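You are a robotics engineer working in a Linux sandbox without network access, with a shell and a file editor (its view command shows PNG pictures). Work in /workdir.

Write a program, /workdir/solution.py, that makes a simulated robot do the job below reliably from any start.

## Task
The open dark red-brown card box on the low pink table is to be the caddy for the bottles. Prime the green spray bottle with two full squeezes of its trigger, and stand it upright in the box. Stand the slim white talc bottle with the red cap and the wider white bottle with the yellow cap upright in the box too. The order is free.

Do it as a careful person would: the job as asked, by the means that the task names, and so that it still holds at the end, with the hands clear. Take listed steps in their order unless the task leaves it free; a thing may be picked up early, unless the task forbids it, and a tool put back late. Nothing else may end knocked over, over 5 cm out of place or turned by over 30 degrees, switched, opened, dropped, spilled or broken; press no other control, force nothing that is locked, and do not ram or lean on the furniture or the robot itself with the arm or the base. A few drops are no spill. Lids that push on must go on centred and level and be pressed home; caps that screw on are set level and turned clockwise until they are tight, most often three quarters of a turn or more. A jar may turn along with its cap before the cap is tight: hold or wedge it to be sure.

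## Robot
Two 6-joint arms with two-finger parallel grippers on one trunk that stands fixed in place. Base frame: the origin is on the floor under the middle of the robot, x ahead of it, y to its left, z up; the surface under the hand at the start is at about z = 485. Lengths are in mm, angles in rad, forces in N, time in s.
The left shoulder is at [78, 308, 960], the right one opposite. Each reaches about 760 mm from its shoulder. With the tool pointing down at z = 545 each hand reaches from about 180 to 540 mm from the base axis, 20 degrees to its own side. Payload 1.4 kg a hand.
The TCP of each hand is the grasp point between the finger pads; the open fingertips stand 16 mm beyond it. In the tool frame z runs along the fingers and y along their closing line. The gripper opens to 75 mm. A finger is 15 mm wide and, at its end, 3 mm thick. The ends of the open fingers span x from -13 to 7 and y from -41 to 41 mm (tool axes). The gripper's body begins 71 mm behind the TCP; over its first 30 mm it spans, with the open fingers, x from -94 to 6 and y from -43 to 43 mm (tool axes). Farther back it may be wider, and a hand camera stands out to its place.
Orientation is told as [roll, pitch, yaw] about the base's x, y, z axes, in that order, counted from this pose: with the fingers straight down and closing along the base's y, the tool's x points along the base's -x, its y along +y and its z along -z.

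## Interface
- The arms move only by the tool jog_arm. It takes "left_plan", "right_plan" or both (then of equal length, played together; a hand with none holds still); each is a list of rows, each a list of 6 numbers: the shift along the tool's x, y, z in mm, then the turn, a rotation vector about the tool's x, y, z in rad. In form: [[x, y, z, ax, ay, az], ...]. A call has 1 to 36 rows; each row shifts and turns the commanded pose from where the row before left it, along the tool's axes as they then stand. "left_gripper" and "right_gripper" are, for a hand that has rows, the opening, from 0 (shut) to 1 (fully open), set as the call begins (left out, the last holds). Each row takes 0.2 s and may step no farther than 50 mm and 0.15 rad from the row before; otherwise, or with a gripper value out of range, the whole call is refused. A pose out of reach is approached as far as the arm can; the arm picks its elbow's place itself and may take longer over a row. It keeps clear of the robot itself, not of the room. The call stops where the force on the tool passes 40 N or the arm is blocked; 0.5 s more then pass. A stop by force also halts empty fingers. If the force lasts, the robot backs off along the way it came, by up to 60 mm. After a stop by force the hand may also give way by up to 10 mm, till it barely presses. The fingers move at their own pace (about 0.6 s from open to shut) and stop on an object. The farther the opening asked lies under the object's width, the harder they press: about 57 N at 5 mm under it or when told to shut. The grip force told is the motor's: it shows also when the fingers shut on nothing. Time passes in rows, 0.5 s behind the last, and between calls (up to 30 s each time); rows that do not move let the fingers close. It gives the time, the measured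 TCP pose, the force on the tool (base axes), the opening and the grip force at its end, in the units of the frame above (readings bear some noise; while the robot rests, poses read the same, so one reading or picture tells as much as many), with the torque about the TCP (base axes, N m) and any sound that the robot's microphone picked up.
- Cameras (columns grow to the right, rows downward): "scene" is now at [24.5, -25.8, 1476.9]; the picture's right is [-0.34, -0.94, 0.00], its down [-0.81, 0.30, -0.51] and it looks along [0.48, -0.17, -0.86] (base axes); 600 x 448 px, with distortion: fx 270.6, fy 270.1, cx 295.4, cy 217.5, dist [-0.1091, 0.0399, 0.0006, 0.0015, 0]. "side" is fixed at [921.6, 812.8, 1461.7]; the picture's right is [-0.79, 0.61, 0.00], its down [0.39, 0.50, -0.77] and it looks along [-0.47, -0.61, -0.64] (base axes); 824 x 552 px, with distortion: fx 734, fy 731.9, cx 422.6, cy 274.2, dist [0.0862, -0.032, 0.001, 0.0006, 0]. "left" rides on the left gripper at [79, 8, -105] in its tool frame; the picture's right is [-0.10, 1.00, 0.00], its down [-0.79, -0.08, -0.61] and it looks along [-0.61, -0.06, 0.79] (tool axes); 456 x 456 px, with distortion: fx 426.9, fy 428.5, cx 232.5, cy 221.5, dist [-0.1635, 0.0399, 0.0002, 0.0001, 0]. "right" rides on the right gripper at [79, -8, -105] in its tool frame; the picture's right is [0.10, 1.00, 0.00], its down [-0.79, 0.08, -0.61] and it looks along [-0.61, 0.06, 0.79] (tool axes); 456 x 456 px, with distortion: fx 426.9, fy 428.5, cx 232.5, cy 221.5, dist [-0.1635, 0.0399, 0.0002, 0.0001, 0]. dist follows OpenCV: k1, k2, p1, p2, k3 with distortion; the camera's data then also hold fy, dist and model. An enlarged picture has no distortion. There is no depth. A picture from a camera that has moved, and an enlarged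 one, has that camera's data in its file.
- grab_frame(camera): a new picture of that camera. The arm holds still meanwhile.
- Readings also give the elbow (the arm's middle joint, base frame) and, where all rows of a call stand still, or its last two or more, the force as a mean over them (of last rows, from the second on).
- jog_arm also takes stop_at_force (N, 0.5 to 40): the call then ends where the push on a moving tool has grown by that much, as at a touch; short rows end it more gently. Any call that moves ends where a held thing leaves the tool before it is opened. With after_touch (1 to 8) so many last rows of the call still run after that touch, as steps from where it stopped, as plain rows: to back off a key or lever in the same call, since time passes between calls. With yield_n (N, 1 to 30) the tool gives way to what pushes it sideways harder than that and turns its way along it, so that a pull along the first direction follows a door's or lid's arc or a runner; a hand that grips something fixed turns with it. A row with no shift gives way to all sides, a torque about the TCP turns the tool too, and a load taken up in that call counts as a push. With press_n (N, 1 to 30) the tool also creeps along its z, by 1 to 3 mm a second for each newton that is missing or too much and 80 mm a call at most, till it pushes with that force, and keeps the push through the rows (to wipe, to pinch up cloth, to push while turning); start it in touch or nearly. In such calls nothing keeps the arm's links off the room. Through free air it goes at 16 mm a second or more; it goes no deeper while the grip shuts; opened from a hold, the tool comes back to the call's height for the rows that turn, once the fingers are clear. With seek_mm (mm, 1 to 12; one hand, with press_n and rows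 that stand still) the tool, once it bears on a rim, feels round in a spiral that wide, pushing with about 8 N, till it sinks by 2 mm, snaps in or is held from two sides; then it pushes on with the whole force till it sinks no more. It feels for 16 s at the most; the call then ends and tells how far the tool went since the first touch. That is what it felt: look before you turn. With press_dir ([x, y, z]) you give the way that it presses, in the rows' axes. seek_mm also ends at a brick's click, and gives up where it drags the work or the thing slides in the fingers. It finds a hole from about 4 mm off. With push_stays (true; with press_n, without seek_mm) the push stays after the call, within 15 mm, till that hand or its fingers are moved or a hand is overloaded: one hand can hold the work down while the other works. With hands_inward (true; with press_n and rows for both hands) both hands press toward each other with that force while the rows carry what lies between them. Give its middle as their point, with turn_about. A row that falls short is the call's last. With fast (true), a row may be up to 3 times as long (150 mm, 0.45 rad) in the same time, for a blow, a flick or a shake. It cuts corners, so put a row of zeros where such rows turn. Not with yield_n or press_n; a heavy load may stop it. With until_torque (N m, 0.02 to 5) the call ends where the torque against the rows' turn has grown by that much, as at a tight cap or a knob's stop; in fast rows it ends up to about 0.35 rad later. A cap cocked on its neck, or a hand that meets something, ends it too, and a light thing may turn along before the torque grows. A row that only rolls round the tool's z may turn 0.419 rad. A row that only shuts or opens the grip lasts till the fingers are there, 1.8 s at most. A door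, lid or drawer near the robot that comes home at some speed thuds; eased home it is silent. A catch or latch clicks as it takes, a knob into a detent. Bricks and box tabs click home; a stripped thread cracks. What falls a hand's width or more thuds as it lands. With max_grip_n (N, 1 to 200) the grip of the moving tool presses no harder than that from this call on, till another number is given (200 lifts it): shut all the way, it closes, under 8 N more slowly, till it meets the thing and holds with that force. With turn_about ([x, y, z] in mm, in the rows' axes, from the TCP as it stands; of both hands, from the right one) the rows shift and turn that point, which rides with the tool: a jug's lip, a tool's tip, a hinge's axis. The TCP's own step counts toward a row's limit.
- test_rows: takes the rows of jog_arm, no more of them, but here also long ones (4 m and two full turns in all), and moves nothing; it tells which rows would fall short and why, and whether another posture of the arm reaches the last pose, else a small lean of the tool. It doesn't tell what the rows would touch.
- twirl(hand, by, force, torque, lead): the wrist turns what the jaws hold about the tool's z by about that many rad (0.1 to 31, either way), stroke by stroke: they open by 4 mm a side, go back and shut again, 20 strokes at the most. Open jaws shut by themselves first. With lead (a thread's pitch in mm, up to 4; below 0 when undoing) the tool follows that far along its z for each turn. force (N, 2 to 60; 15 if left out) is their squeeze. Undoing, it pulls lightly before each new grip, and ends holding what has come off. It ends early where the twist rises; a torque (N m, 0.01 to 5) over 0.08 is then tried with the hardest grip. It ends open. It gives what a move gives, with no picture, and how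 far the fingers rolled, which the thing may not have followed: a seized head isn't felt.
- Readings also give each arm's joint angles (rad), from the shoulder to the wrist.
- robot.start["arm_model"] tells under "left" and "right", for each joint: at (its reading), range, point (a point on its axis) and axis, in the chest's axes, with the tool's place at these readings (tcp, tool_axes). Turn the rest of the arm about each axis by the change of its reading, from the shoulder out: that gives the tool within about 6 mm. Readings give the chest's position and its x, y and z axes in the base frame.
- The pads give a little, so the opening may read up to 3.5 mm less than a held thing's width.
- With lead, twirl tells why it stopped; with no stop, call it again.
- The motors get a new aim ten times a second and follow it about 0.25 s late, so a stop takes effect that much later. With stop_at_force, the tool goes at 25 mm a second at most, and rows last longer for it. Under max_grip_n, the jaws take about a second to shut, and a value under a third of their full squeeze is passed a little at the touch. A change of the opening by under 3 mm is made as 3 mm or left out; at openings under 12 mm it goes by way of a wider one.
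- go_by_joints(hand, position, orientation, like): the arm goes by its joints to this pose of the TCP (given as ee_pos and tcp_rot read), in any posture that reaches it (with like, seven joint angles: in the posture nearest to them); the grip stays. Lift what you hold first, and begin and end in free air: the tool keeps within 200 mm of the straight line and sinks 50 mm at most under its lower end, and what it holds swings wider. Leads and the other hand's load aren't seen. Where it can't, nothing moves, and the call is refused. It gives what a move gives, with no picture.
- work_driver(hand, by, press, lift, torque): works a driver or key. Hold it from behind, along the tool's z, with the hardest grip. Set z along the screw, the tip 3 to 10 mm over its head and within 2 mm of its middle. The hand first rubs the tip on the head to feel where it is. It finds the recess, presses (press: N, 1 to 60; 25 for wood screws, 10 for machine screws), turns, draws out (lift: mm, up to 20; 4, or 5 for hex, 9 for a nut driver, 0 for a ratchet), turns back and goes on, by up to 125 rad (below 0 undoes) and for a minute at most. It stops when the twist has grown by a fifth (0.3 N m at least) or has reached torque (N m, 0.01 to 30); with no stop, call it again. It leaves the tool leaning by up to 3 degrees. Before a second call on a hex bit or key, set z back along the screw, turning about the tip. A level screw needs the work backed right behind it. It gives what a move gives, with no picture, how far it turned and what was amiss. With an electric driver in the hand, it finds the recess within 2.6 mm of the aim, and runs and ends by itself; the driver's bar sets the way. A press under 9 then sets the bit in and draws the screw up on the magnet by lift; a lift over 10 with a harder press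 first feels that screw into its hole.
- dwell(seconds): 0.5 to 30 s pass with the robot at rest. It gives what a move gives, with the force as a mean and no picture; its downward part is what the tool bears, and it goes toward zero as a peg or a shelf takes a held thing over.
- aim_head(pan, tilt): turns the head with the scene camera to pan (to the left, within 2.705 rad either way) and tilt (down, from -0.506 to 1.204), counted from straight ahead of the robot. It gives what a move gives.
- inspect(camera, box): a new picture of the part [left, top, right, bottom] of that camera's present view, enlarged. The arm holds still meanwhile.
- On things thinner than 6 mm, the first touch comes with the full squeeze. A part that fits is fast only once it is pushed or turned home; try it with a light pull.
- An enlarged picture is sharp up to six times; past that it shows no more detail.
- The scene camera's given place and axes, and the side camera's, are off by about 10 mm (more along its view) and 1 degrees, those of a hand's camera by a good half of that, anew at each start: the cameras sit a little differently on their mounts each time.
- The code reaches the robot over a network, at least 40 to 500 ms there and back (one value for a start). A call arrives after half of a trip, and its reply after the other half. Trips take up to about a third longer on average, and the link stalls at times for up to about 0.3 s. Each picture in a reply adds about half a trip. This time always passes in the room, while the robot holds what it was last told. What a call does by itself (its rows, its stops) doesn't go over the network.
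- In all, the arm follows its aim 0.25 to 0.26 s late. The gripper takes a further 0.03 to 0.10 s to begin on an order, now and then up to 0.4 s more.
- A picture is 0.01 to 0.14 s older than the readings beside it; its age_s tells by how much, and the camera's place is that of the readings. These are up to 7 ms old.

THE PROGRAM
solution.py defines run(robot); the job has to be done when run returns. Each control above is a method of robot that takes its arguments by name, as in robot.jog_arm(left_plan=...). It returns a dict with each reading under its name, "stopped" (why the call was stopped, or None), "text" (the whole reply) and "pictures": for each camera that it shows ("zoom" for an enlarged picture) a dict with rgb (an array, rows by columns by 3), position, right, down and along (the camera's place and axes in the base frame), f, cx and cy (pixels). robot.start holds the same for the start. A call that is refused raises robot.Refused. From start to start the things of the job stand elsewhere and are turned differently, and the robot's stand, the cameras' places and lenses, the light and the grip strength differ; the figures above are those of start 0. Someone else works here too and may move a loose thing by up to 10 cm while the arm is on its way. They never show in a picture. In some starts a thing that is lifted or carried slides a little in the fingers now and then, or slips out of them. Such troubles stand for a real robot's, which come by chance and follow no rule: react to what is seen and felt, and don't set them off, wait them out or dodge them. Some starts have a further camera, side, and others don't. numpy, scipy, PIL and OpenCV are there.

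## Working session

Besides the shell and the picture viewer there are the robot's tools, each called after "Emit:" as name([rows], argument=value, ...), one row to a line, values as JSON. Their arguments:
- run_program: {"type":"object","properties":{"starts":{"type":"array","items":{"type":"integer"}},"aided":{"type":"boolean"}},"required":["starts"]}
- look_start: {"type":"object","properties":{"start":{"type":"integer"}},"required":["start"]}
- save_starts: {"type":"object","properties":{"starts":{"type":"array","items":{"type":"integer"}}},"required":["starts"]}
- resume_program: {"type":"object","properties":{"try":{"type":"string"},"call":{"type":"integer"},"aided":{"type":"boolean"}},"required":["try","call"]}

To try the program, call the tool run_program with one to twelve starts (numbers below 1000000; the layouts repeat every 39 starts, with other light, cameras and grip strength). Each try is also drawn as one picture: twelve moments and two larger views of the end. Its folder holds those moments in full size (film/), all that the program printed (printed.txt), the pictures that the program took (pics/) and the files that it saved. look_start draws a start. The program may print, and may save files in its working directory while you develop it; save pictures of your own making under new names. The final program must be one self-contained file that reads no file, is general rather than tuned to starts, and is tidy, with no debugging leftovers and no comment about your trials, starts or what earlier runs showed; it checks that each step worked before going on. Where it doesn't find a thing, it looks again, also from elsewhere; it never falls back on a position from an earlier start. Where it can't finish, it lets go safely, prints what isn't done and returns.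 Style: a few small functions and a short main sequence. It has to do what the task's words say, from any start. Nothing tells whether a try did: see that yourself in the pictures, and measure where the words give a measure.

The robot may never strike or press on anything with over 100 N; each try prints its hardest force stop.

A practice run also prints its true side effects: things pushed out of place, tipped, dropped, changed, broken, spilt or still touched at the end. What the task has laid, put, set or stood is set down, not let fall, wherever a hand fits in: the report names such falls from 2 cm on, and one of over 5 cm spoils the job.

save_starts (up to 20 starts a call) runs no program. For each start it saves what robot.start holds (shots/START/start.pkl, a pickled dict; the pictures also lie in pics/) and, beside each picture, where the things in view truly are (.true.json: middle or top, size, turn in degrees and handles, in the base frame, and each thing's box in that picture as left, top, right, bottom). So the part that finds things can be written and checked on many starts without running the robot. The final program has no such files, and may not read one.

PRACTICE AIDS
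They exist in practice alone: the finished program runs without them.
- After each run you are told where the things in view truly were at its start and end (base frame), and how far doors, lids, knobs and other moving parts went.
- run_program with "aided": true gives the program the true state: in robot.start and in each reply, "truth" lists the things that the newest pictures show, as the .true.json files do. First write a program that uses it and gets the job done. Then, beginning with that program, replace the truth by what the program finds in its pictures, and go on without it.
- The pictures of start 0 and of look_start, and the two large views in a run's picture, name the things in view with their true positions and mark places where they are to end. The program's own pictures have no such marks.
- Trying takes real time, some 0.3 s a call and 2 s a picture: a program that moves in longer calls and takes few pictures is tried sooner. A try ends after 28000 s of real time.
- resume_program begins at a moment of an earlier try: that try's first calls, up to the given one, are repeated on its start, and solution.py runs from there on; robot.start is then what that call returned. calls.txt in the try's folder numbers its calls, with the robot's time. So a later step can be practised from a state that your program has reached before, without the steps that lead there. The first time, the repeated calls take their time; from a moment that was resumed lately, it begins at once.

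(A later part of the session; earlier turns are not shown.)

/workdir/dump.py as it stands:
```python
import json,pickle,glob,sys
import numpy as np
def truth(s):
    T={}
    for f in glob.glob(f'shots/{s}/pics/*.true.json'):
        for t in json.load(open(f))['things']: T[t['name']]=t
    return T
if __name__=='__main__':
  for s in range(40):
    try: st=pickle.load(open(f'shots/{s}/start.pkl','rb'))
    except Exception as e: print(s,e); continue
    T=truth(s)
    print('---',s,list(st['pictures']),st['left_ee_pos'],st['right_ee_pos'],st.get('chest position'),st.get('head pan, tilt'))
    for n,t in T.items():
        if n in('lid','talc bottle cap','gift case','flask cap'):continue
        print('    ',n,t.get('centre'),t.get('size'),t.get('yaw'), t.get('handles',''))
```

```bash
cd /workdir; python3 - <<'E'
from dump import *
for s in range(40):
    st=pickle.load(open(f'shots/{s}/start.pkl','rb'))
    T=truth(s)
    def c(n): 
        return ('(%4d,%4d)'%tuple(T[n]['centre'][:2])) if n in T else '   ----    '
    print('%2d'%s,'side' in st['pictures'],'spr',c('water spray bottle'),'%4d'%T['water spray bottle']['yaw'],'talc',c('talc bottle'),'mic',c('micellar water bottle'),'box',c('keepsake box'),'%4d'%T['keepsake box']['yaw'],'posy',c('white silk posy'),'flask',c('vacuum flask'), T['keepsake box']['foot_top_z'], [n for n in T if n not in truth(0)])
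from PIL import Image
for k,(cam,w,h,n) in enumerate([('scene',600,448,3),('side',618,414,3)]):
    ims=[]
    for s in range(1,10):
        try: ims.append(Image.open(f'shots/{s}/pics/000_{cam}.png').resize((w,h)))
        except Exception: pass
    M=Image.new('RGB',(w*n,h*3))
    for i,im in enumerate(ims): M.paste(im,((i%n)*w,(i//n)*h))
    M.save(f'pics/m_{cam}.png')
E
```

```text
 0 True spr ( 407,  76)   -5 talc ( 264, -60) mic ( 339,-115) box ( 483,-221) -174 posy ( 281,-320) flask (  93,-272) [485.0, 535.0] []
 1 True spr ( 378, 101) -161 talc ( 284,-153) mic ( 369,-155) box ( 620,  24)  179 posy ( 525,-231) flask ( 358,-330) [485.0, 535.0] []
 2 True spr ( 414, 146)  116 talc ( 263, -98) mic ( 393,  24) box ( 559,-125)   48 posy ( 292,-308) flask ( 104,-261) [485.0, 535.0] []
 3 True spr ( 434, 184) -156 talc ( 272,-114) mic ( 412, -18) box ( 566,-176)   64 posy ( 298,-303) flask ( 110,-255) [485.0, 535.0] []
 4 True spr ( 286, 418)  172 talc ( 225, -13) mic ( 264, 189) box ( 480, 334)   71 posy ( 425,  13) flask ( 258, -86) [485.0, 535.0] []
 5 True spr ( 517, 123)   31 talc ( 423, -24) mic ( 363,  51) box ( 581, -81) -143 posy ( 396,-255) flask ( 208,-208) [485.0, 535.0] []
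 6 True spr ( 456, -40)   51 talc ( 266,-171) mic ( 337, -84) box ( 609,-217) -131 posy ( 303,-369) flask    ----     [485.0, 535.0] []
 7 True spr ( 644, 137)  123 talc ( 467, -30) mic ( 388, -49) box ( 566,-157) -151 posy ( 411,-271) flask ( 223,-223) [485.0, 535.0] []
 8 True spr ( 600, 129)  -54 talc ( 307,-122) mic ( 535,  33) box ( 678, -83)  -77 posy ( 406,-195) flask ( 218,-147) [485.0, 535.0] []
 9 True spr ( 342,  85)   67 talc ( 244, -94) mic ( 365, -31) box ( 549,-126)   96 posy ( 340,-260) flask ( 152,-213) [485.0, 535.0] []
10 True spr ( 621, 161)  105 talc ( 450, -44) mic ( 433, 110) box ( 600, -23)  -44 posy ( 475,-196) flask ( 287,-149) [485.0, 535.0] []
11 True spr ( 404, 166)  -85 talc ( 325,-211) mic ( 288, -27) box ( 620, -18)   89 posy ( 525,-203) flask ( 358,-302) [485.0, 535.0] []
12 True spr ( 589, 164)  -92 talc ( 511, -48) mic ( 495,  71) box ( 626,-143)  147 posy ( 469,-258) flask ( 281,-210) [485.0, 535.0] []
13 True spr ( 572,  86) -159 talc ( 276,  -2) mic ( 306,  74) box ( 631, -93)   68 posy ( 314,-244) flask ( 126,-197) [485.0, 535.0] []
14 True spr ( 496,  37) -147 talc ( 382,-146) mic ( 397,  -4) box ( 585,-114)  -92 posy ( 317,-283) flask ( 129,-235) [485.0, 535.0] []
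15 True spr ( 365, 134) -143 talc ( 387,-159) mic ( 322, -92) box ( 571,  48)   16 posy ( 525,-247) flask ( 358,-346) [485.0, 535.0] []
16 True spr ( 368,  80)   -8 talc ( 248,-182) mic ( 445,  -6) box ( 543,-192) -130 posy ( 314,-287) flask    ----     [485.0, 535.0] []
17 True spr ( 634,  57)  -70 talc ( 438, -49) mic ( 400,  18) box ( 680,-151)  -43 posy ( 419,-279) flask ( 231,-231) [485.0, 535.0] []
18 True spr ( 355, 209)  -61 talc ( 333, -47) mic ( 254,-100) box ( 629,  13)  171 posy ( 475,-214) flask ( 308,-313) [485.0, 535.0] []
19 True spr ( 466,  19)  110 talc ( 402,-188) mic ( 453,-102) box ( 658,-149)  122 posy ( 451,-311) flask ( 263,-263) [485.0, 535.0] []
20 True spr ( 277, 369)   31 talc ( 294, -96) mic ( 255,  72) box ( 556,  96) -123 posy ( 425,-116) flask ( 258,-216) [485.0, 535.0] []
21 True spr ( 430, 127)  -58 talc ( 301, -66) mic ( 402, -69) box ( 568,-110)  127 posy ( 347,-253) flask ( 159,-206) [485.0, 535.0] []
22 True spr ( 608, 129)   28 talc ( 440,   7) mic ( 506,  70) box ( 661, -67)  -82 posy ( 484,-188) flask ( 296,-140) [485.0, 535.0] []
23 True spr ( 428, 144)  -43 talc ( 301,-125) mic ( 309, -12) box ( 529,-280)  -87 posy ( 263,-337) flask    ----     [485.0, 535.0] []
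24 True spr ( 571, 192)  156 talc ( 301,  66) mic ( 425, -63) box ( 606,-117)  176 posy ( 361,-240) flask ( 172,-192) [485.0, 535.0] []
25 True spr ( 474, 203)   32 talc ( 231, -23) mic ( 395,  49) box ( 643, -23)   86 posy ( 417,-183) flask ( 229,-136) [485.0, 535.0] []
26 True spr ( 533, 259)   71 talc ( 334, -24) mic ( 409,  54) box ( 675,  33) -124 posy ( 413,-188) flask ( 225,-140) [485.0, 535.0] []
27 True spr ( 375, 206)  -73 talc ( 296,-103) mic ( 410, 105) box ( 612,  46)  -49 posy ( 525,-225) flask ( 358,-324) [485.0, 535.0] []
28 True spr ( 582, 218)  -38 talc ( 284, -67) mic ( 366,  34) box ( 644,  18)   97 posy ( 418,-253) flask ( 230,-206) [485.0, 535.0] []
29 True spr ( 626, 141)  -94 talc ( 270, -54) mic ( 389,  83) box ( 532,  10) -136 posy ( 411,-189) flask ( 223,-141) [485.0, 535.0] []
30 True spr ( 545,  76)  -39 talc ( 283,  31) mic ( 394, -28) box ( 615,-157)   87 posy ( 363,-237) flask ( 175,-190) [485.0, 535.0] []
31 True spr ( 624, 102)   86 talc ( 245,-134) mic ( 341,  41) box ( 626,-185) -100 posy ( 392,-251) flask ( 204,-204) [485.0, 535.0] []
32 True spr ( 662,  56)   90 talc ( 298, -30) mic ( 477,  68) box ( 657,-183)  -37 posy ( 414,-258) flask ( 226,-210) [485.0, 535.0] []
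33 True spr ( 423,  39)  112 talc ( 238,-179) mic ( 305,-104) box ( 499,-225) -102 posy ( 290,-311) flask ( 102,-263) [485.0, 535.0] []
34 True spr ( 602,  87)   90 talc ( 305,-113) mic ( 376,  58) box ( 626,-200)  169 posy ( 405,-266) flask ( 217,-219) [485.0, 535.0] []
35 True spr ( 573,  64) -168 talc ( 300,-175) mic ( 412,-120) box ( 606,-159)  167 posy ( 312,-359) flask ( 124,-312) [485.0, 535.0] []
36 True spr ( 279,  45)  102 talc ( 255,-153) mic ( 430,  -2) box ( 607,  20)   19 posy ( 475,-225) flask ( 308,-325) [485.0, 535.0] []
37 True spr ( 519, 162)  -14 talc ( 332,  25) mic ( 401, 105) box ( 658,-104)   -9 posy ( 431,-170) flask ( 243,-122) [485.0, 535.0] []
38 True spr ( 525,  90)   -9 talc ( 378,-124) mic ( 368, -35) box ( 611,-184) -160 posy ( 358,-289) flask ( 170,-241) [485.0, 535.0] []
39 True spr ( 407,  76)   -5 talc ( 264, -60) mic ( 339,-115) box ( 483,-221) -174 posy ( 281,-320) flask    ----     [485.0, 535.0] []
```

View /workdir/pics/m_scene.png

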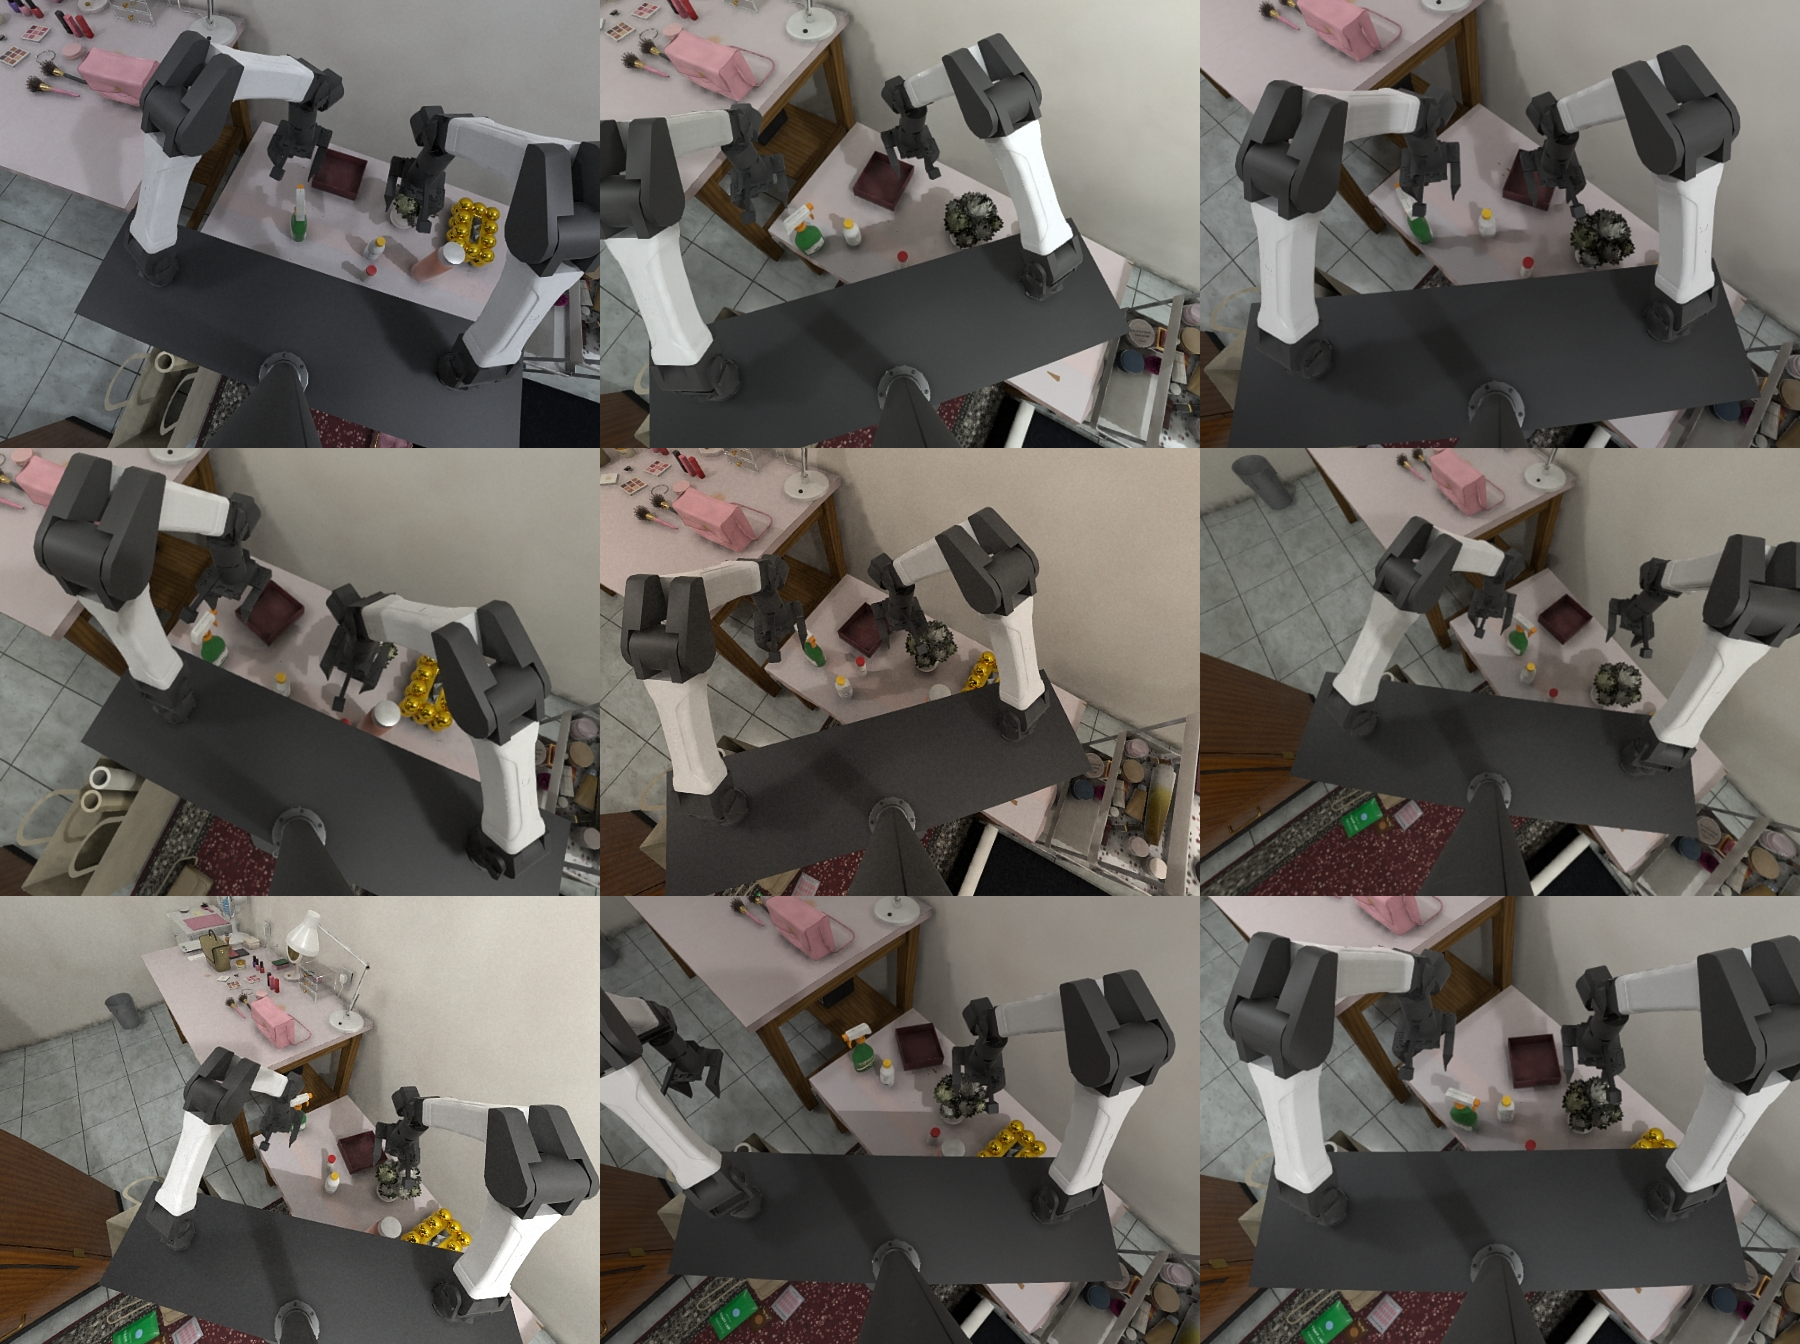

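View /workdir/pics/m_side.png

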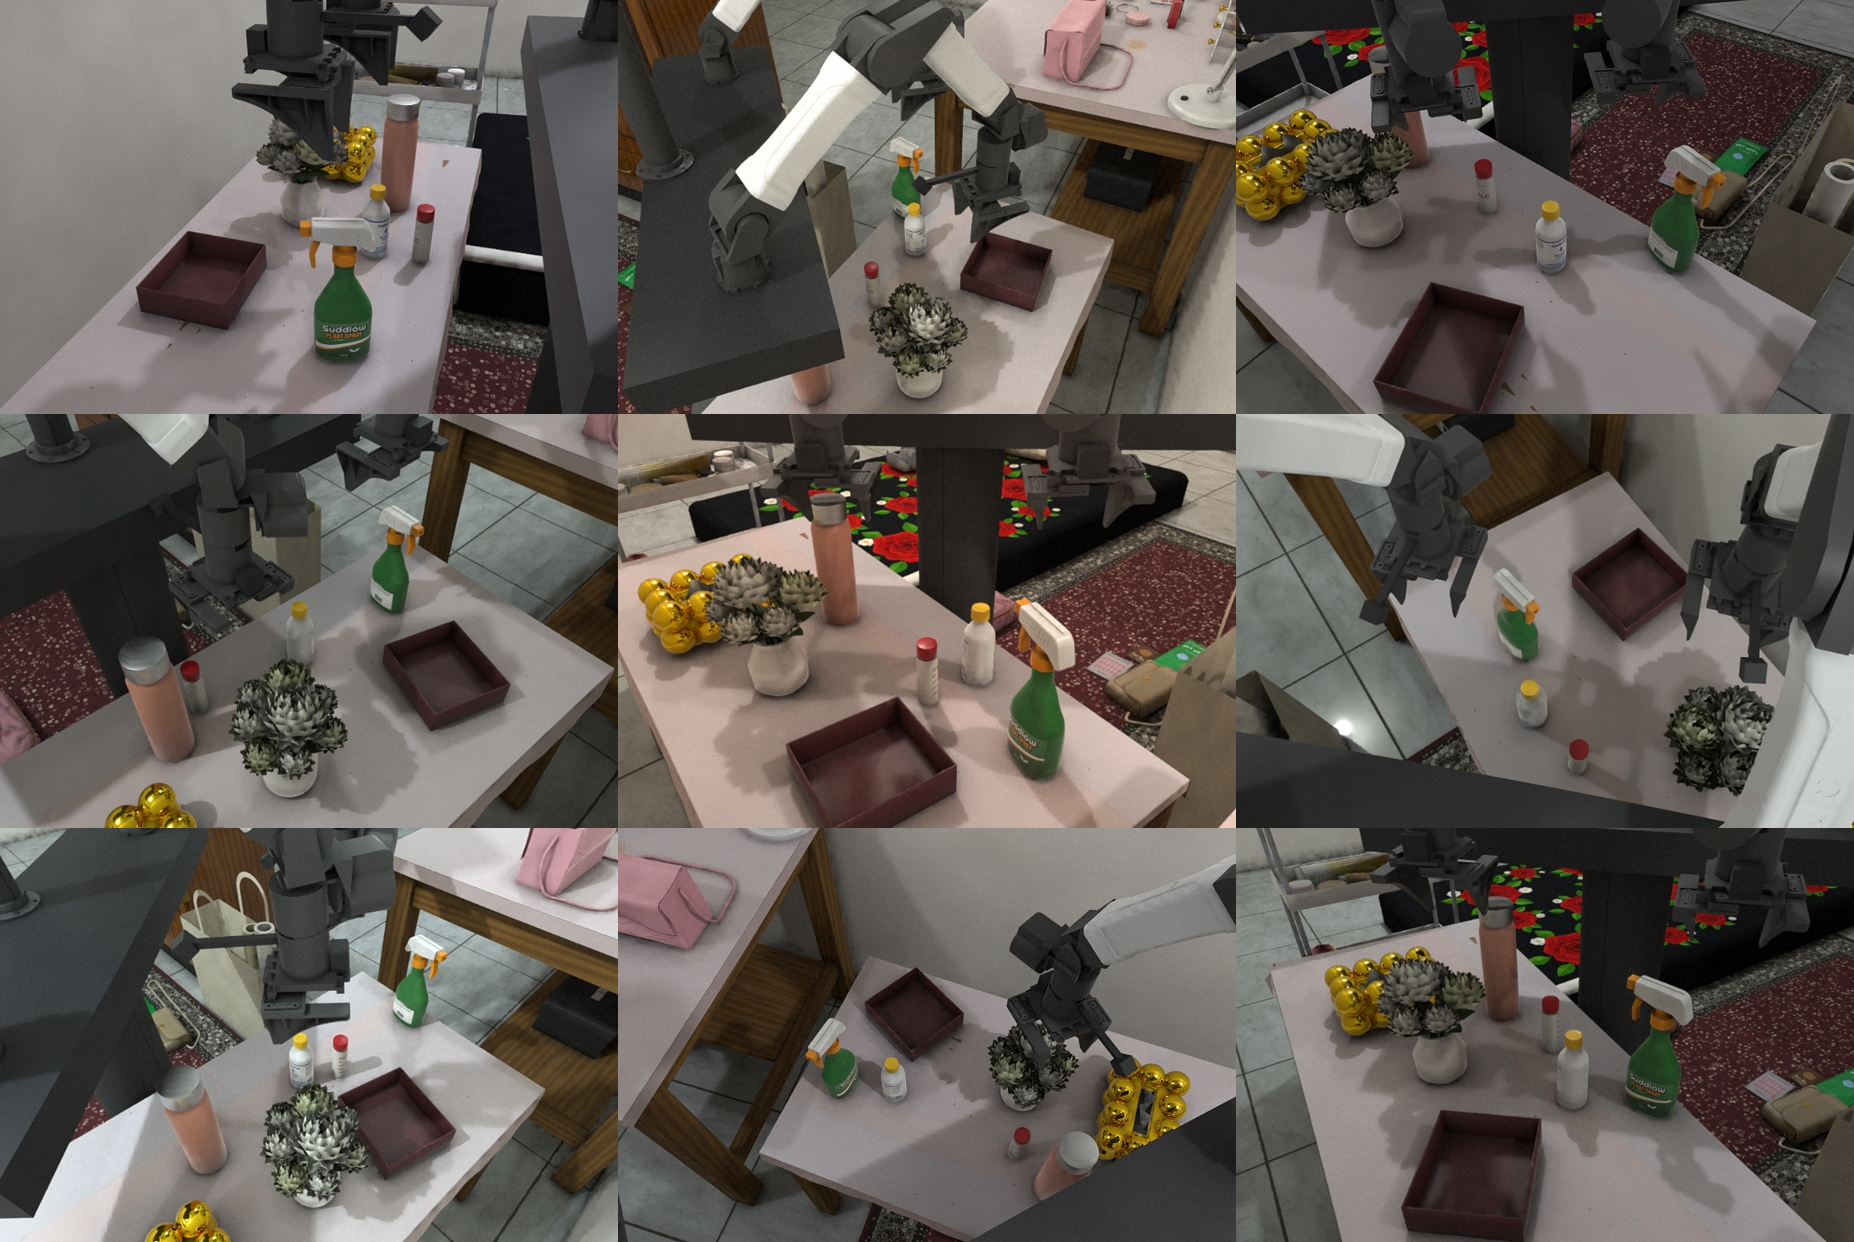

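```bash
cd /workdir; cat > solution.py <<'E'
import numpy as np, cv2, pickle
def proj(p,P):
    d=np.asarray(P,float)-p['position']
    x,y,z=d@p['right'],d@p['down'],d@p['along']
    x/=z;y/=z
    r2=x*x+y*y;k=p.get('dist',[0,0])
    s=1+k[0]*r2+k[1]*r2*r2
    return p['cx']+p['f']*x*s,p['cy']+p.get('fy',p['f'])*y*s,p['f']/z
def run(robot):
    st=robot.start
    T={t['name']:t for t in st['truth']}
    out={}
    for n,sz in(('water spray bottle',150),('talc bottle',90),('micellar water bottle',90)):
        u,v,k=proj(st['pictures']['side'],T[n]['centre'])
        h=sz*k
        r=robot.inspect(camera='side',box=[int(u-h),int(v-h),int(u+h),int(v+h)])
        out[n]=r
        print({k:(v if k!='rgb' else v.shape) for k,v in r['pictures']['zoom'].items()})
    print(r['text'])
    print(type(st['truth']),st['truth'][:2])
    r=robot.jog_arm(left_plan=[[0,0,-20,0,0,0]]*3,right_plan=[[0,0,-20,0,0,0]]*3)
    print(r['text'],list(r.keys()),list(r['pictures']))
    r=robot.jog_arm(left_plan=[[0,0,0,0,0,0]]*3,right_plan=[[0,0,0,0,0,0]]*3,left_gripper=0.5)
    print(r['left_ee_pos'],r['right_ee_pos'],r['t'])
    r=robot.jog_arm(left_plan=[[0,0,20,0,0,0]]*3,right_plan=[[0,0,20,0,0,0]]*3,left_gripper=0)
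    print(r['left_ee_pos'],r['right_ee_pos'],r['t'])
    r=robot.test_rows(left_plan=[[-500,0,100,0,0,0]])
    print(r)
    r=robot.aim_head(pan=0,tilt=1.1)
    print(r['text'],list(r['pictures']))
    pickle.dump(out,open('zoom.pkl','wb'))
E
```

```text
(no output)
```

Emit:
run_program(starts=[1], aided=true)

```text
start 1: the program ran to its end; ended at 6 s after 8 calls; force stops 0; side effects: none; picture: runs/003_start1/film.png
truly, at the start (base frame, mm): water spray bottle trigger middle [407.0, 110.0, 665.0], turned to -0.0 degrees (shut 0.0, open 20.0); water spray bottle middle [378.0, 101.0, 597.0], turned -161.0 degrees; gift case top [620.0, 24.0, 489.0], turned 179.0 degrees; talc bottle middle [284.0, -153.0, 538.0], turned 104.0 degrees; micellar water bottle middle [369.0, -155.0, 551.0], turned -122.0 degrees; flask cap middle [358.0, -330.0, 703.0], turned 90.0 degrees; lid middle [369.0, -155.0, 612.0], turned -122.0 degrees; talc bottle cap middle [284.0, -153.0, 585.0], turned 104.0 degrees; white silk posy middle [525.0, -231.0, 597.0], turned 90.0 degrees; vacuum flask middle [358.0, -330.0, 596.0], turned 90.0 degrees; small vase middle [530.0, -230.0, 533.0], turned 90.0 degrees; keepsake box middle [620.0, 24.0, 510.0], turned 179.0 degrees
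truly, at the end (base frame, mm): water spray bottle trigger middle [407.0, 110.0, 665.0], turned to -0.0 degrees (shut 0.0, open 20.0); water spray bottle middle [378.0, 101.0, 597.0], turned -161.0 degrees; gift case top [620.0, 24.0, 489.0], turned 179.0 degrees; talc bottle middle [284.0, -153.0, 538.0], turned 104.0 degrees; micellar water bottle middle [369.0, -155.0, 551.0], turned -122.0 degrees; flask cap middle [358.0, -330.0, 703.0], turned 90.0 degrees; lid middle [369.0, -155.0, 612.0], turned -122.0 degrees; white silk posy middle [525.0, -231.0, 597.0], turned 90.0 degrees; talc bottle cap middle [284.0, -153.0, 585.0], turned 104.0 degrees; vacuum flask middle [358.0, -330.0, 596.0], turned 90.0 degrees; small vase middle [530.0, -230.0, 533.0], turned 90.0 degrees; keepsake box middle [620.0, 24.0, 510.0], turned 179.0 degrees
truly, parts that move: water spray bottle trigger turns from 0 (shut) to 20 (open) degrees: -0 at the start, -0 to -0 on the way, -0 at the end
me': 'water spray bottle trigger', 'centre': [407.0, 110.0, 665.0], 'handles': [[414.0, 113.0, 660.0]], 'moves': 'turns', 'axis': [-0.32, 0.95, 0.0], 'pivot': [403.0, 109.0, 688.0], 'now': -0.0, 'shut_open': [0.0, 20.0]}, {'name': 'water spray bottle', 'centre': [378.0, 101.0, 597.0], 'size': [99.0, 52.0, 225.0], 'yaw': -161.0, 'tilt': 0, 'foot_top_z': [485.0, 710.0]}, {'name': 'gift case', 'top': [620.0, 24.0, 489.0], 'size': [144.0, 159.0], 'yaw': 179.0}, {'name': 'talc bottle', 'centre': [284.0, -153.0, 538.0], 'size': [30.0, 30.0, 106.0], 'yaw': 104.0, 'tilt': 0, 'foot_top_z': [485.0, 591.0]}, {'name': 'micellar water bottle', 'centre': [369.0, -155.0, 551.0], 'size': [48.0, 48.0, 133.0], 'yaw': -122.0, 'tilt': 0, 'foot_top_z': [485.0, 618.0]}, {'name': 'flask cap', 'centre': [358.0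, -330.0, 703.0], 'size': [61.0, 61.0, 32.0], 'yaw': 90.0, 'tilt': 0, 'foot_top_z': [687.0, 719.0]}, {'name': 'lid', 'centre': [369.0, -155.0, 612.0], 'size': [28.0, 28.0, 18.0], 'yaw': -122.0, 'tilt': 0, 'foot_top_z': [603.0, 621.0]}, {'name': 'white silk posy', 'centre': [525.0, -231.0, 597.0], 'size': [161.0, 163.0, 214.0], 'yaw': 90.0, 'tilt': 0, 'foot_top_z': [490.0, 705.0]}, {'name': 'talc bottle cap', 'centre': [284.0, -153.0, 585.0], 'size': [30.0, 30.0, 20.0], 'yaw': 104.0, 'tilt': 0, 'foot_top_z': [575.0, 595.0]}, {'name': 'vacuum flask', 'centre': [358.0, -330.0, 596.0], 'size': [66.0, 66.0, 222.0], 'yaw': 90.0, 'tilt': 0, 'foot_top_z': [485.0, 707.0]}, {'name': 'small vase', 'centre': [530.0, -230.0, 533.0], 'size': [88.0, 86.0, 96.0], 'yaw': 90.0, 'tilt': 0, 'foot_top_z': [485.0, 581.0]}, {'name': 'keepsake box', 'centre': [620.0, 24.0, 510.0], 'size': [150.0, 165.0, 50.0], 'yaw': 179.0, 'tilt': 0, 'foot_top_z': [485.0, 535.0]}], 'pictures': {}}
t: 5.8
left_ee_pos: [378.5, 119.7, 844.1]
left_tcp_rot: [0.0, -0.018, -0.004]
left_wrist_force: [0.8, 1.0, 1.3]
left_wrist_torque: [0.04, 0.05, 0.04]
left_finger_gap: 0.0
left_gripper_force: 39.4
left_joint angles: [0.464, 0.592, 0.0, 1.602, 0.934, 1.578, 0.463]
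left_elbow: [208.8, 225.0, 1179.0]
right_ee_pos: [369.3, -147.6, 837.8]
right_tcp_rot: [0.016, -0.016, 0.0]
right_wrist_force: [0.2, -0.3, 1.7]
right_wrist_torque: [-0.02, 0.02, -0.03]
right_finger_gap: 74.9
right_gripper_force: 0.0
right_joint angles: [0.403, 0.525, 0.0, 1.735, 0.86, 1.564, 0.403]
right_elbow: [199.9, -239.9, 1188.0]
chest position: [-0.1, -0.2, 960.1]
chest axes: [[1.0, 0.0, 0.0], [0.0, 1.0, 0.0], [0.0, 0.0, 1.0]]
head pan, tilt: [0.0, 1.1] []
```

```bash
cd /workdir; ls -R runs/003_start1 | head -60; cut -c1-600 runs/003_start1/printed.txt | head -60; cat runs/003_start1/calls.txt | cut -c1-200
python3 - <<'E'
import pickle,numpy as np
from PIL import Image
import glob
f=glob.glob('**/zoom.pkl',recursive=True);print(f)
o=pickle.load(open(f[0],'rb'))
Image.fromarray(np.hstack([r['pictures']['zoom']['rgb'][:,:] for r in o.values()])).save('pics/z.png')
E
```

```text
runs/003_start1:
calls.txt
film
film.png
pics
printed.txt
solution.py
zoom.pkl

runs/003_start1/film:
00_0s.png
01_0s.png
02_0s.png
03_6s.png
04_6s.png
05_6s.png
06_6s.png
07_6s.png
08_6s.png
09_6s.png
10_6s.png
11_6s.png

runs/003_start1/pics:
000_left.json
000_left.png
000_right.json
000_right.png
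000_scene.json
000_scene.png
000_side.json
000_side.png
001_zoom.json
001_zoom.png
002_zoom.json
002_zoom.png
003_zoom.json
003_zoom.png
{'position': array([ 253.5,  664.8, 1085.4]), 'right': array([-0.9617, -0.2741,  0.    ]), 'down': array([-0.1424,  0.4997, -0.8544]), 'along': array([ 0.2342, -0.8217, -0.5196]), 'f': 1376.8, 'cx': 349.1, 'cy': 60.5, 'age_s': 0.097, 'rgb': (549, 824, 3)}
{'position': array([ 253.5,  664.8, 1085.4]), 'right': array([-0.9617, -0.2741,  0.    ]), 'down': array([-0.1424,  0.4997, -0.8544]), 'along': array([ 0.2342, -0.8217, -0.5196]), 'f': 2943.6, 'cx': -181.3, 'cy': 109.0, 'age_s': 0.103, 'rgb': (549, 824, 3)}
{'position': array([ 253.5,  664.8, 1085.4]), 'right': array([-0.9617, -0.2741,  0.    ]), 'down': array([-0.1424,  0.4997, -0.8544]), 'along': array([ 0.2342, -0.8217, -0.5196]), 'f': 2982.2, 'cx': 68.3, 'cy': 184.0, 'age_s': 0.109, 'rgb': (549, 824, 3)}
4.06 times; it has an f, cx and cy of its own
<class 'list'> [{'name': 'water spray bottle trigger', 'centre': [407.0, 110.0, 665.0], 'handles': [[414.0, 113.0, 660.0]], 'moves': 'turns', 'axis': [-0.32, 0.95, 0.0], 'pivot': [403.0, 109.0, 688.0], 'now': -0.0, 'shut_open': [0.0, 20.0]}, {'name': 'water spray bottle', 'centre': [378.0, 101.0, 597.0], 'size': [99.0, 52.0, 225.0], 'yaw': -161.0, 'tilt': 0, 'foot_top_z': [485.0, 710.0]}]
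t: 1.6
left_ee_pos: [375.0, 121.7, 894.0]
left_tcp_rot: [0.008, 0.002, -0.003]
left_wrist_force: [0.1, -0.1, -1.5]
left_wrist_torque: [-0.01, -0.04, -0.01]
left_finger_gap: 74.9
left_gripper_force: 0.1
left_joint angles: [0.464, 0.539, 0.0, 1.48, 1.127, 1.578, 0.461]
left_elbow: [199.0, 230.1, 1187.0]
right_ee_pos: [364.3, -149.6, 889.5]
right_tcp_rot: [0.005, 0.009, 0.002]
right_wrist_force: [1.0, 0.6, -2.7]
right_wrist_torque: [0.03, -0.04, 0.01]
right_finger_gap: 74.9
right_gripper_force: 0.0
right_joint angles: [0.405, 0.463, 0.0, 1.616, 1.068, 1.564, 0.403]
right_elbow: [187.1, -245.9, 1195.9]
left joints allow a turn about the tool's z of: [2.618, -1.571]
right joints allow a turn about the tool's z of: [1.571, -2.618]
chest position: [-0.1, -0.2, 960.1]
chest axes: [[1.0, 0.0, 0.0], [0.0, 1.0, 0.0], [0.0, 0.0, 1.0]]
head pan, tilt: [0.314, 1.182] ['stopped', 'text', 't', 'left_ee_pos', 'left_tcp_rot', 'left_wrist_force', 'left_wrist_torque', 'left_finger_gap', 'left_gripper_force', 'left_joint angles', 'left_elbow', 'right_ee_pos', 'right_tcp_rot', 'right_wrist_force', 'right_wrist_torque', 'right_finger_gap', 'right_gripper_force', 'right_joint angles', 'right_elbow', "left joints allow a turn about the tool's z of", "right joints allow a turn about the tool's z of", 'chest position', 'chest axes', 'head pan, tilt', 'truth', 'pictures'] []
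[374.9, 122.0, 894.1] [364.6, -149.6, 889.5] 3.2
[378.6, 119.0, 844.5] [369.4, -147.4, 837.7] 4.4
{'stopped': None, 'text': 'left hand would fall short: row 1 (row 1: joint 4 at its end (1 is at the shoulder); short by 371.0 mm and 0.0 rad; no clear posture reaches the last pose from here)', 'left hand would fall short': 'row 1 (row 1: joint 4 at its end (1 is at the shoulder); short by 371.0 mm and 0.0 rad; no clear posture reaches the last pose from here)', 'truth': [{'name': 'water spray bottle trigger', 'centre': [407.0, 110.0, 665.0], 'handles': [[414.0, 113.0, 660.0]], 'moves': 'turns', 'axis': [-0.32, 0.95, 0.0], 'pivot': [403.0, 109.0, 688.0], 'now': -0.0, 'shut_open': [0.0, 20.0]}
t: 5.8
left_ee_pos: [378.5, 119.7, 844.1]
left_tcp_rot: [0.0, -0.018, -0.004]
left_wrist_force: [0.8, 1.0, 1.3]
left_wrist_torque: [0.04, 0.05, 0.04]
left_finger_gap: 0.0
left_gripper_force: 39.4
left_joint angles: [0.464, 0.592, 0.0, 1.602, 0.934, 1.578, 0.463]
left_elbow: [208.8, 225.0, 1179.0]
right_ee_pos: [369.3, -147.6, 837.8]
right_tcp_rot: [0.016, -0.016, 0.0]
right_wrist_force: [0.2, -0.3, 1.7]
right_wrist_torque: [-0.02, 0.02, -0.03]
right_finger_gap: 74.9
right_gripper_force: 0.0
right_joint angles: [0.403, 0.525, 0.0, 1.735, 0.86, 1.564, 0.403]
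right_elbow: [199.9, -239.9, 1188.0]
chest position: [-0.1, -0.2, 960.1]
chest axes: [[1.0, 0.0, 0.0], [0.0, 1.0, 0.0], [0.0, 0.0, 1.0]]
head pan, tilt: [0.0, 1.1] []
1 0.1 s inspect
2 0.2 s inspect
3 0.4 s inspect
4 1.6 s jog_arm
5 3.2 s jog_arm
6 4.4 s jog_arm
7 4.5 s test_rows
8 5.8 s aim_head
['runs/003_start1/zoom.pkl']
```

View /workdir/pics/z.png

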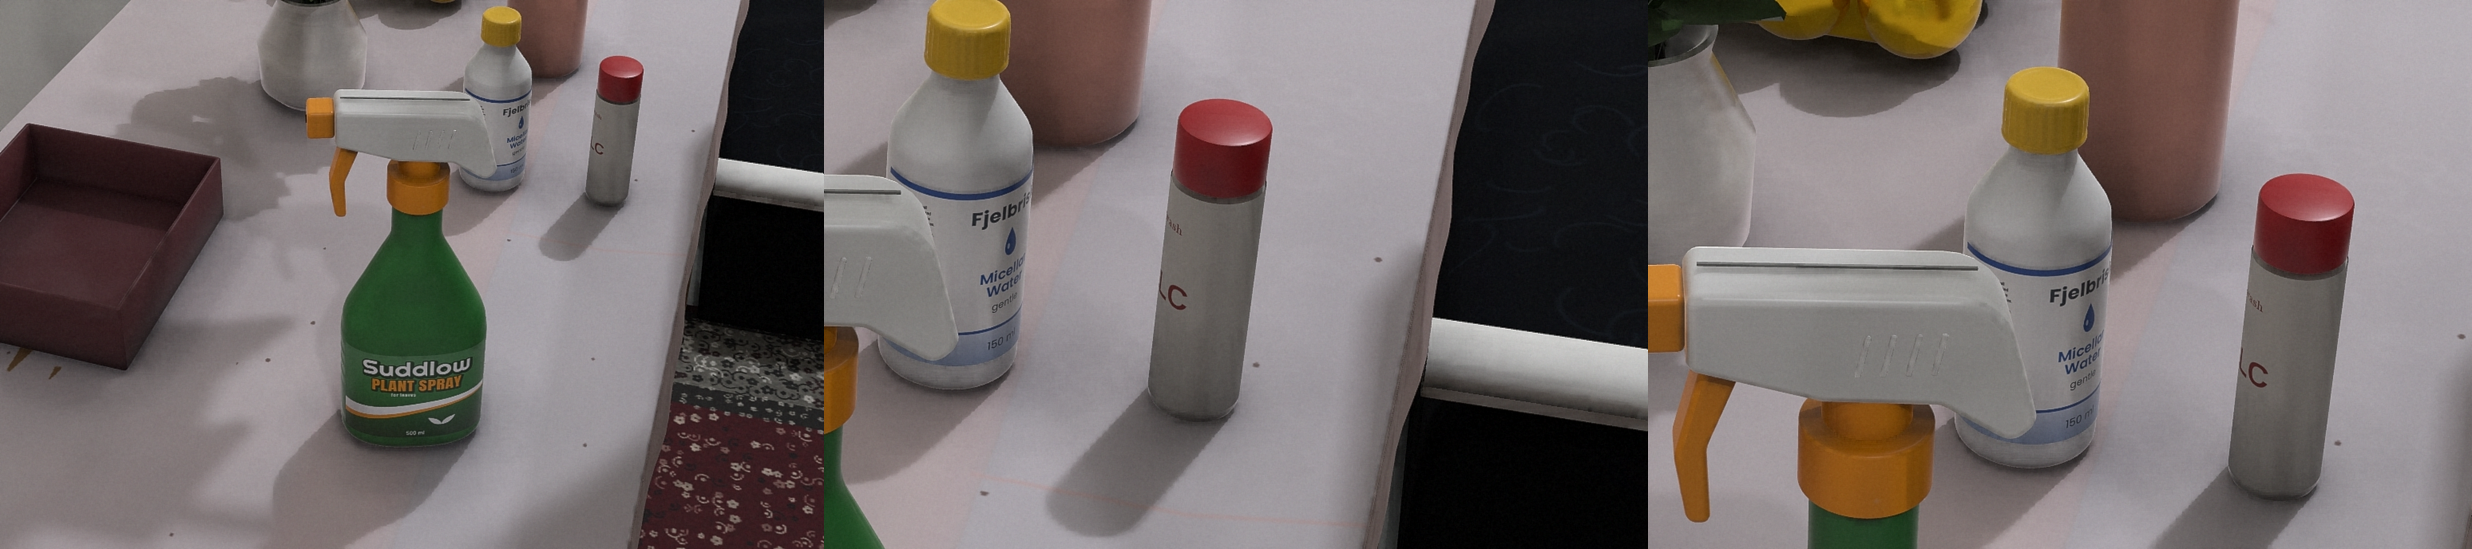

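```bash
cd /workdir; cat > solution.py <<'E'
import numpy as np, cv2, pickle
from scipy.spatial.transform import Rotation as Rot
def proj(p,P):
    d=np.asarray(P,float)-p['position']
    x,y,z=d@p['right'],d@p['down'],d@p['along']
    x/=z;y/=z
    return p['cx']+p['f']*x,p['cy']+p.get('fy',p['f'])*y,p['f']/z
def zoom(robot,cam,P,sz,p=None):
    u,v,k=proj(p or robot.start['pictures'][cam],P)
    h=sz*k
    return robot.inspect(camera=cam,box=[int(u-h),int(v-h),int(u+h),int(v+h)])
def run(robot):
    st=robot.start
    T={t['name']:t for t in st['truth']}
    out={'T':T}
    c=np.array(T['water spray bottle']['centre'])
    out['head']=zoom(robot,'side',c+[0,0,75],60)
    out['body']=zoom(robot,'side',c+[0,0,-35],90)
    out['sc']=zoom(robot,'scene',c,150)
    r=robot.jog_arm(left_plan=[[0,20,-10,0,0,0]]*3)
    out['g0']=zoom(robot,'side',np.array(r['left_ee_pos'])+[0,0,70],130)
    out['h0']=robot.grab_frame(camera='left')
    r=robot.jog_arm(left_plan=[[0,0,0,0,0,0.15]]*10)
    out['g1']=zoom(robot,'side',np.array(r['left_ee_pos'])+[0,0,70],130)
    r=robot.jog_arm(left_plan=[[0,0,0,0,0,0.0]]*5,left_gripper=0.4)
    out['h1']=robot.grab_frame(camera='left')
    r=robot.jog_arm(left_plan=[[0,0,0,0,0,-0.15]]*5,left_gripper=0)
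    out['h2']=robot.grab_frame(camera='left')
    out['g2']=zoom(robot,'side',np.array(r['left_ee_pos'])+[0,0,70],130)
    r=robot.jog_arm(left_plan=[[0,0,0,0,0,0]]*5,left_gripper=1)
    out['g3']=zoom(robot,'side',np.array(r['left_ee_pos'])+[0,0,20],70)
    out['h3']=robot.inspect(camera='left',box=[0,0,456,456])
    pickle.dump(out,open('zoom.pkl','wb'))
E
```

```text
(no output)
```

Emit:
run_program(starts=[1], aided=true)

```text
start 1: the program crashed; ended at 2 s after 5 calls; force stops 0; side effects: none; picture: runs/004_start1/film.png
truly, at the start (base frame, mm): water spray bottle trigger middle [407.0, 110.0, 665.0], turned to -0.0 degrees (shut 0.0, open 20.0); water spray bottle middle [378.0, 101.0, 597.0], turned -161.0 degrees; gift case top [620.0, 24.0, 489.0], turned 179.0 degrees; talc bottle middle [284.0, -153.0, 538.0], turned 104.0 degrees; micellar water bottle middle [369.0, -155.0, 551.0], turned -122.0 degrees; flask cap middle [358.0, -330.0, 703.0], turned 90.0 degrees; lid middle [369.0, -155.0, 612.0], turned -122.0 degrees; talc bottle cap middle [284.0, -153.0, 585.0], turned 104.0 degrees; white silk posy middle [525.0, -231.0, 597.0], turned 90.0 degrees; vacuum flask middle [358.0, -330.0, 596.0], turned 90.0 degrees; small vase middle [530.0, -230.0, 533.0], turned 90.0 degrees; keepsake box middle [620.0, 24.0, 510.0], turned 179.0 degrees
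truly, at the end (base frame, mm): water spray bottle trigger middle [407.0, 110.0, 665.0], turned to -0.0 degrees (shut 0.0, open 20.0); water spray bottle middle [378.0, 101.0, 597.0], turned -161.0 degrees; gift case top [620.0, 24.0, 489.0], turned 179.0 degrees; talc bottle middle [284.0, -153.0, 538.0], turned 104.0 degrees; micellar water bottle middle [369.0, -155.0, 551.0], turned -122.0 degrees; flask cap middle [358.0, -330.0, 703.0], turned 90.0 degrees; lid middle [369.0, -155.0, 612.0], turned -122.0 degrees; talc bottle cap middle [284.0, -153.0, 585.0], turned 104.0 degrees; white silk posy middle [525.0, -231.0, 597.0], turned 90.0 degrees; vacuum flask middle [358.0, -330.0, 596.0], turned 90.0 degrees; small vase middle [530.0, -230.0, 533.0], turned 90.0 degrees
truly, parts that move: water spray bottle trigger turns from 0 (shut) to 20 (open) degrees: -0 at the start, -0 to -0 on the way, -0 at the end
Traceback (most recent call last):
  File "solution.py", line 21, in run
    out['g0']=zoom(robot,'side',np.array(r['left_ee_pos'])+[0,0,70],130)
              ~~~~^^^^^^^^^^^^^^^^^^^^^^^^^^^^^^^^^^^^^^^^^^^^^^^^^^^^^^
  File "solution.py", line 11, in zoom
    return robot.inspect(camera=cam,box=[int(u-h),int(v-h),int(u+h),int(v+h)])
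           ~~~~~~~~~~~~~^^^^^^^^^^^^^^^^^^^^^^^^^^^^^^^^^^^^^^^^^^^^^^^^^^^^^^
Refused: -108 is not a number from 0 to 552
```

```bash
cd /workdir; python3 - <<'E'
s=open('solution.py').read()
s=s.replace("r=robot.jog_arm(left_plan=[[0,20,-10,0,0,0]]*3)","r=robot.jog_arm(left_plan=[[-10,15,0,0,0,0]]*10+[[0,0,23,0,0,0]]*10)")
s=s.replace("box=[int(u-h),int(v-h),int(u+h),int(v+h)]","box=[max(0,int(u-h)),max(0,int(v-h)),min(824,int(u+h)),min(552,int(v+h))]")
open('solution.py','w').write(s)
E
```

```text
(no output)
```

Emit:
run_program(starts=[1], aided=true)

```text
start 1: the program ran to its end; ended at 14 s after 16 calls; force stops 0; side effects: none; picture: runs/005_start1/film.png
truly, at the start (base frame, mm): water spray bottle trigger middle [407.0, 110.0, 665.0], turned to -0.0 degrees (shut 0.0, open 20.0); water spray bottle middle [378.0, 101.0, 597.0], turned -161.0 degrees; gift case top [620.0, 24.0, 489.0], turned 179.0 degrees; talc bottle middle [284.0, -153.0, 538.0], turned 104.0 degrees; micellar water bottle middle [369.0, -155.0, 551.0], turned -122.0 degrees; flask cap middle [358.0, -330.0, 703.0], turned 90.0 degrees; lid middle [369.0, -155.0, 612.0], turned -122.0 degrees; talc bottle cap middle [284.0, -153.0, 585.0], turned 104.0 degrees; white silk posy middle [525.0, -231.0, 597.0], turned 90.0 degrees; vacuum flask middle [358.0, -330.0, 596.0], turned 90.0 degrees; small vase middle [530.0, -230.0, 533.0], turned 90.0 degrees; keepsake box middle [620.0, 24.0, 510.0], turned 179.0 degrees
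truly, at the end (base frame, mm): water spray bottle trigger middle [407.0, 110.0, 665.0], turned to -0.0 degrees (shut 0.0, open 20.0); water spray bottle middle [378.0, 101.0, 597.0], turned -161.0 degrees; gift case top [620.0, 24.0, 489.0], turned 179.0 degrees; talc bottle middle [284.0, -153.0, 538.0], turned 104.0 degrees; micellar water bottle middle [369.0, -155.0, 551.0], turned -122.0 degrees; flask cap middle [358.0, -330.0, 703.0], turned 90.0 degrees; lid middle [369.0, -155.0, 612.0], turned -122.0 degrees; talc bottle cap middle [284.0, -153.0, 585.0], turned 104.0 degrees; white silk posy middle [525.0, -231.0, 597.0], turned 90.0 degrees; keepsake box middle [620.0, 24.0, 510.0], turned 179.0 degrees; vacuum flask middle [358.0, -330.0, 596.0], turned 90.0 degrees; small vase middle [530.0, -230.0, 533.0], turned 90.0 degrees
truly, parts that move: water spray bottle trigger turns from 0 (shut) to 20 (open) degrees: -0 at the start, -0 to -0 on the way, -0 at the end
```

```bash
cd /workdir; cat > mont.py <<'E'
import numpy as np,sys
from PIL import Image
def mont(ims,out,cols=3,w=None):
    ims=[Image.fromarray(i) if isinstance(i,np.ndarray) else Image.open(i).convert('RGB') for i in ims]
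    if w: ims=[i.resize((w,int(i.height*w/i.width)),Image.LANCZOS) for i in ims]
    W=max(i.width for i in ims);H=max(i.height for i in ims)
    M=Image.new('RGB',(W*min(cols,len(ims)),H*((len(ims)+cols-1)//cols)))
    for k,i in enumerate(ims): M.paste(i,((k%cols)*W,(k//cols)*H))
    M.save(out)
if __name__=='__main__':
    mont(sys.argv[4:],sys.argv[1],int(sys.argv[2]),int(sys.argv[3]))
E
python3 - <<'E'
import pickle,glob
from mont import *
o=pickle.load(open(sorted(glob.glob('runs/*/zoom.pkl'))[-1],'rb'))
g=lambda k:list(o[k]['pictures'].values())[0]['rgb']
br=lambda a:(255*(a/255.)**0.6).astype(np.uint8)
mont([br(g(k)) for k in('g0','g1','g2','g3')],'pics/z.png',2)
mont([br(g(k)) for k in('h0','h1','h2','h3')]+[g('sc')],'pics/z2.png',3)
for k in o:
    if k!='T': print(k,g(k).shape,o[k].get('left_ee_pos'),o[k].get('left_tcp_rot'),o[k].get('left_finger_gap'),list(o[k].keys())[:8])
E
```

```text
head (549, 824, 3) None None None ['stopped', 'text', '4.39 times; it has an f, cx and cy of its own', 'truth', 'pictures']
body (549, 824, 3) None None None ['stopped', 'text', '3.20 times; it has an f, cx and cy of its own', 'truth', 'pictures']
sc (447, 600, 3) None None None ['stopped', 'text', '4.47 times; it has an f, cx and cy of its own', 'truth', 'pictures']
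g0 (549, 824, 3) None None None ['stopped', 'text', '1.84 times; it has an f, cx and cy of its own', 'truth', 'pictures']
h0 (456, 456, 3) None None None ['stopped', 'text', 'taken', 'truth', 'pictures']
g1 (549, 824, 3) None None None ['stopped', 'text', '1.92 times; it has an f, cx and cy of its own', 'truth', 'pictures']
h1 (456, 456, 3) None None None ['stopped', 'text', 'taken', 'truth', 'pictures']
h2 (456, 456, 3) None None None ['stopped', 'text', 'taken', 'truth', 'pictures']
g2 (549, 824, 3) None None None ['stopped', 'text', '1.83 times; it has an f, cx and cy of its own', 'truth', 'pictures']
g3 (549, 824, 3) None None None ['stopped', 'text', '3.30 times; it has an f, cx and cy of its own', 'truth', 'pictures']
h3 (456, 456, 3) None None None ['stopped', 'text', '0.90 times; it has an f, cx and cy of its own', 'truth', 'pictures']
```

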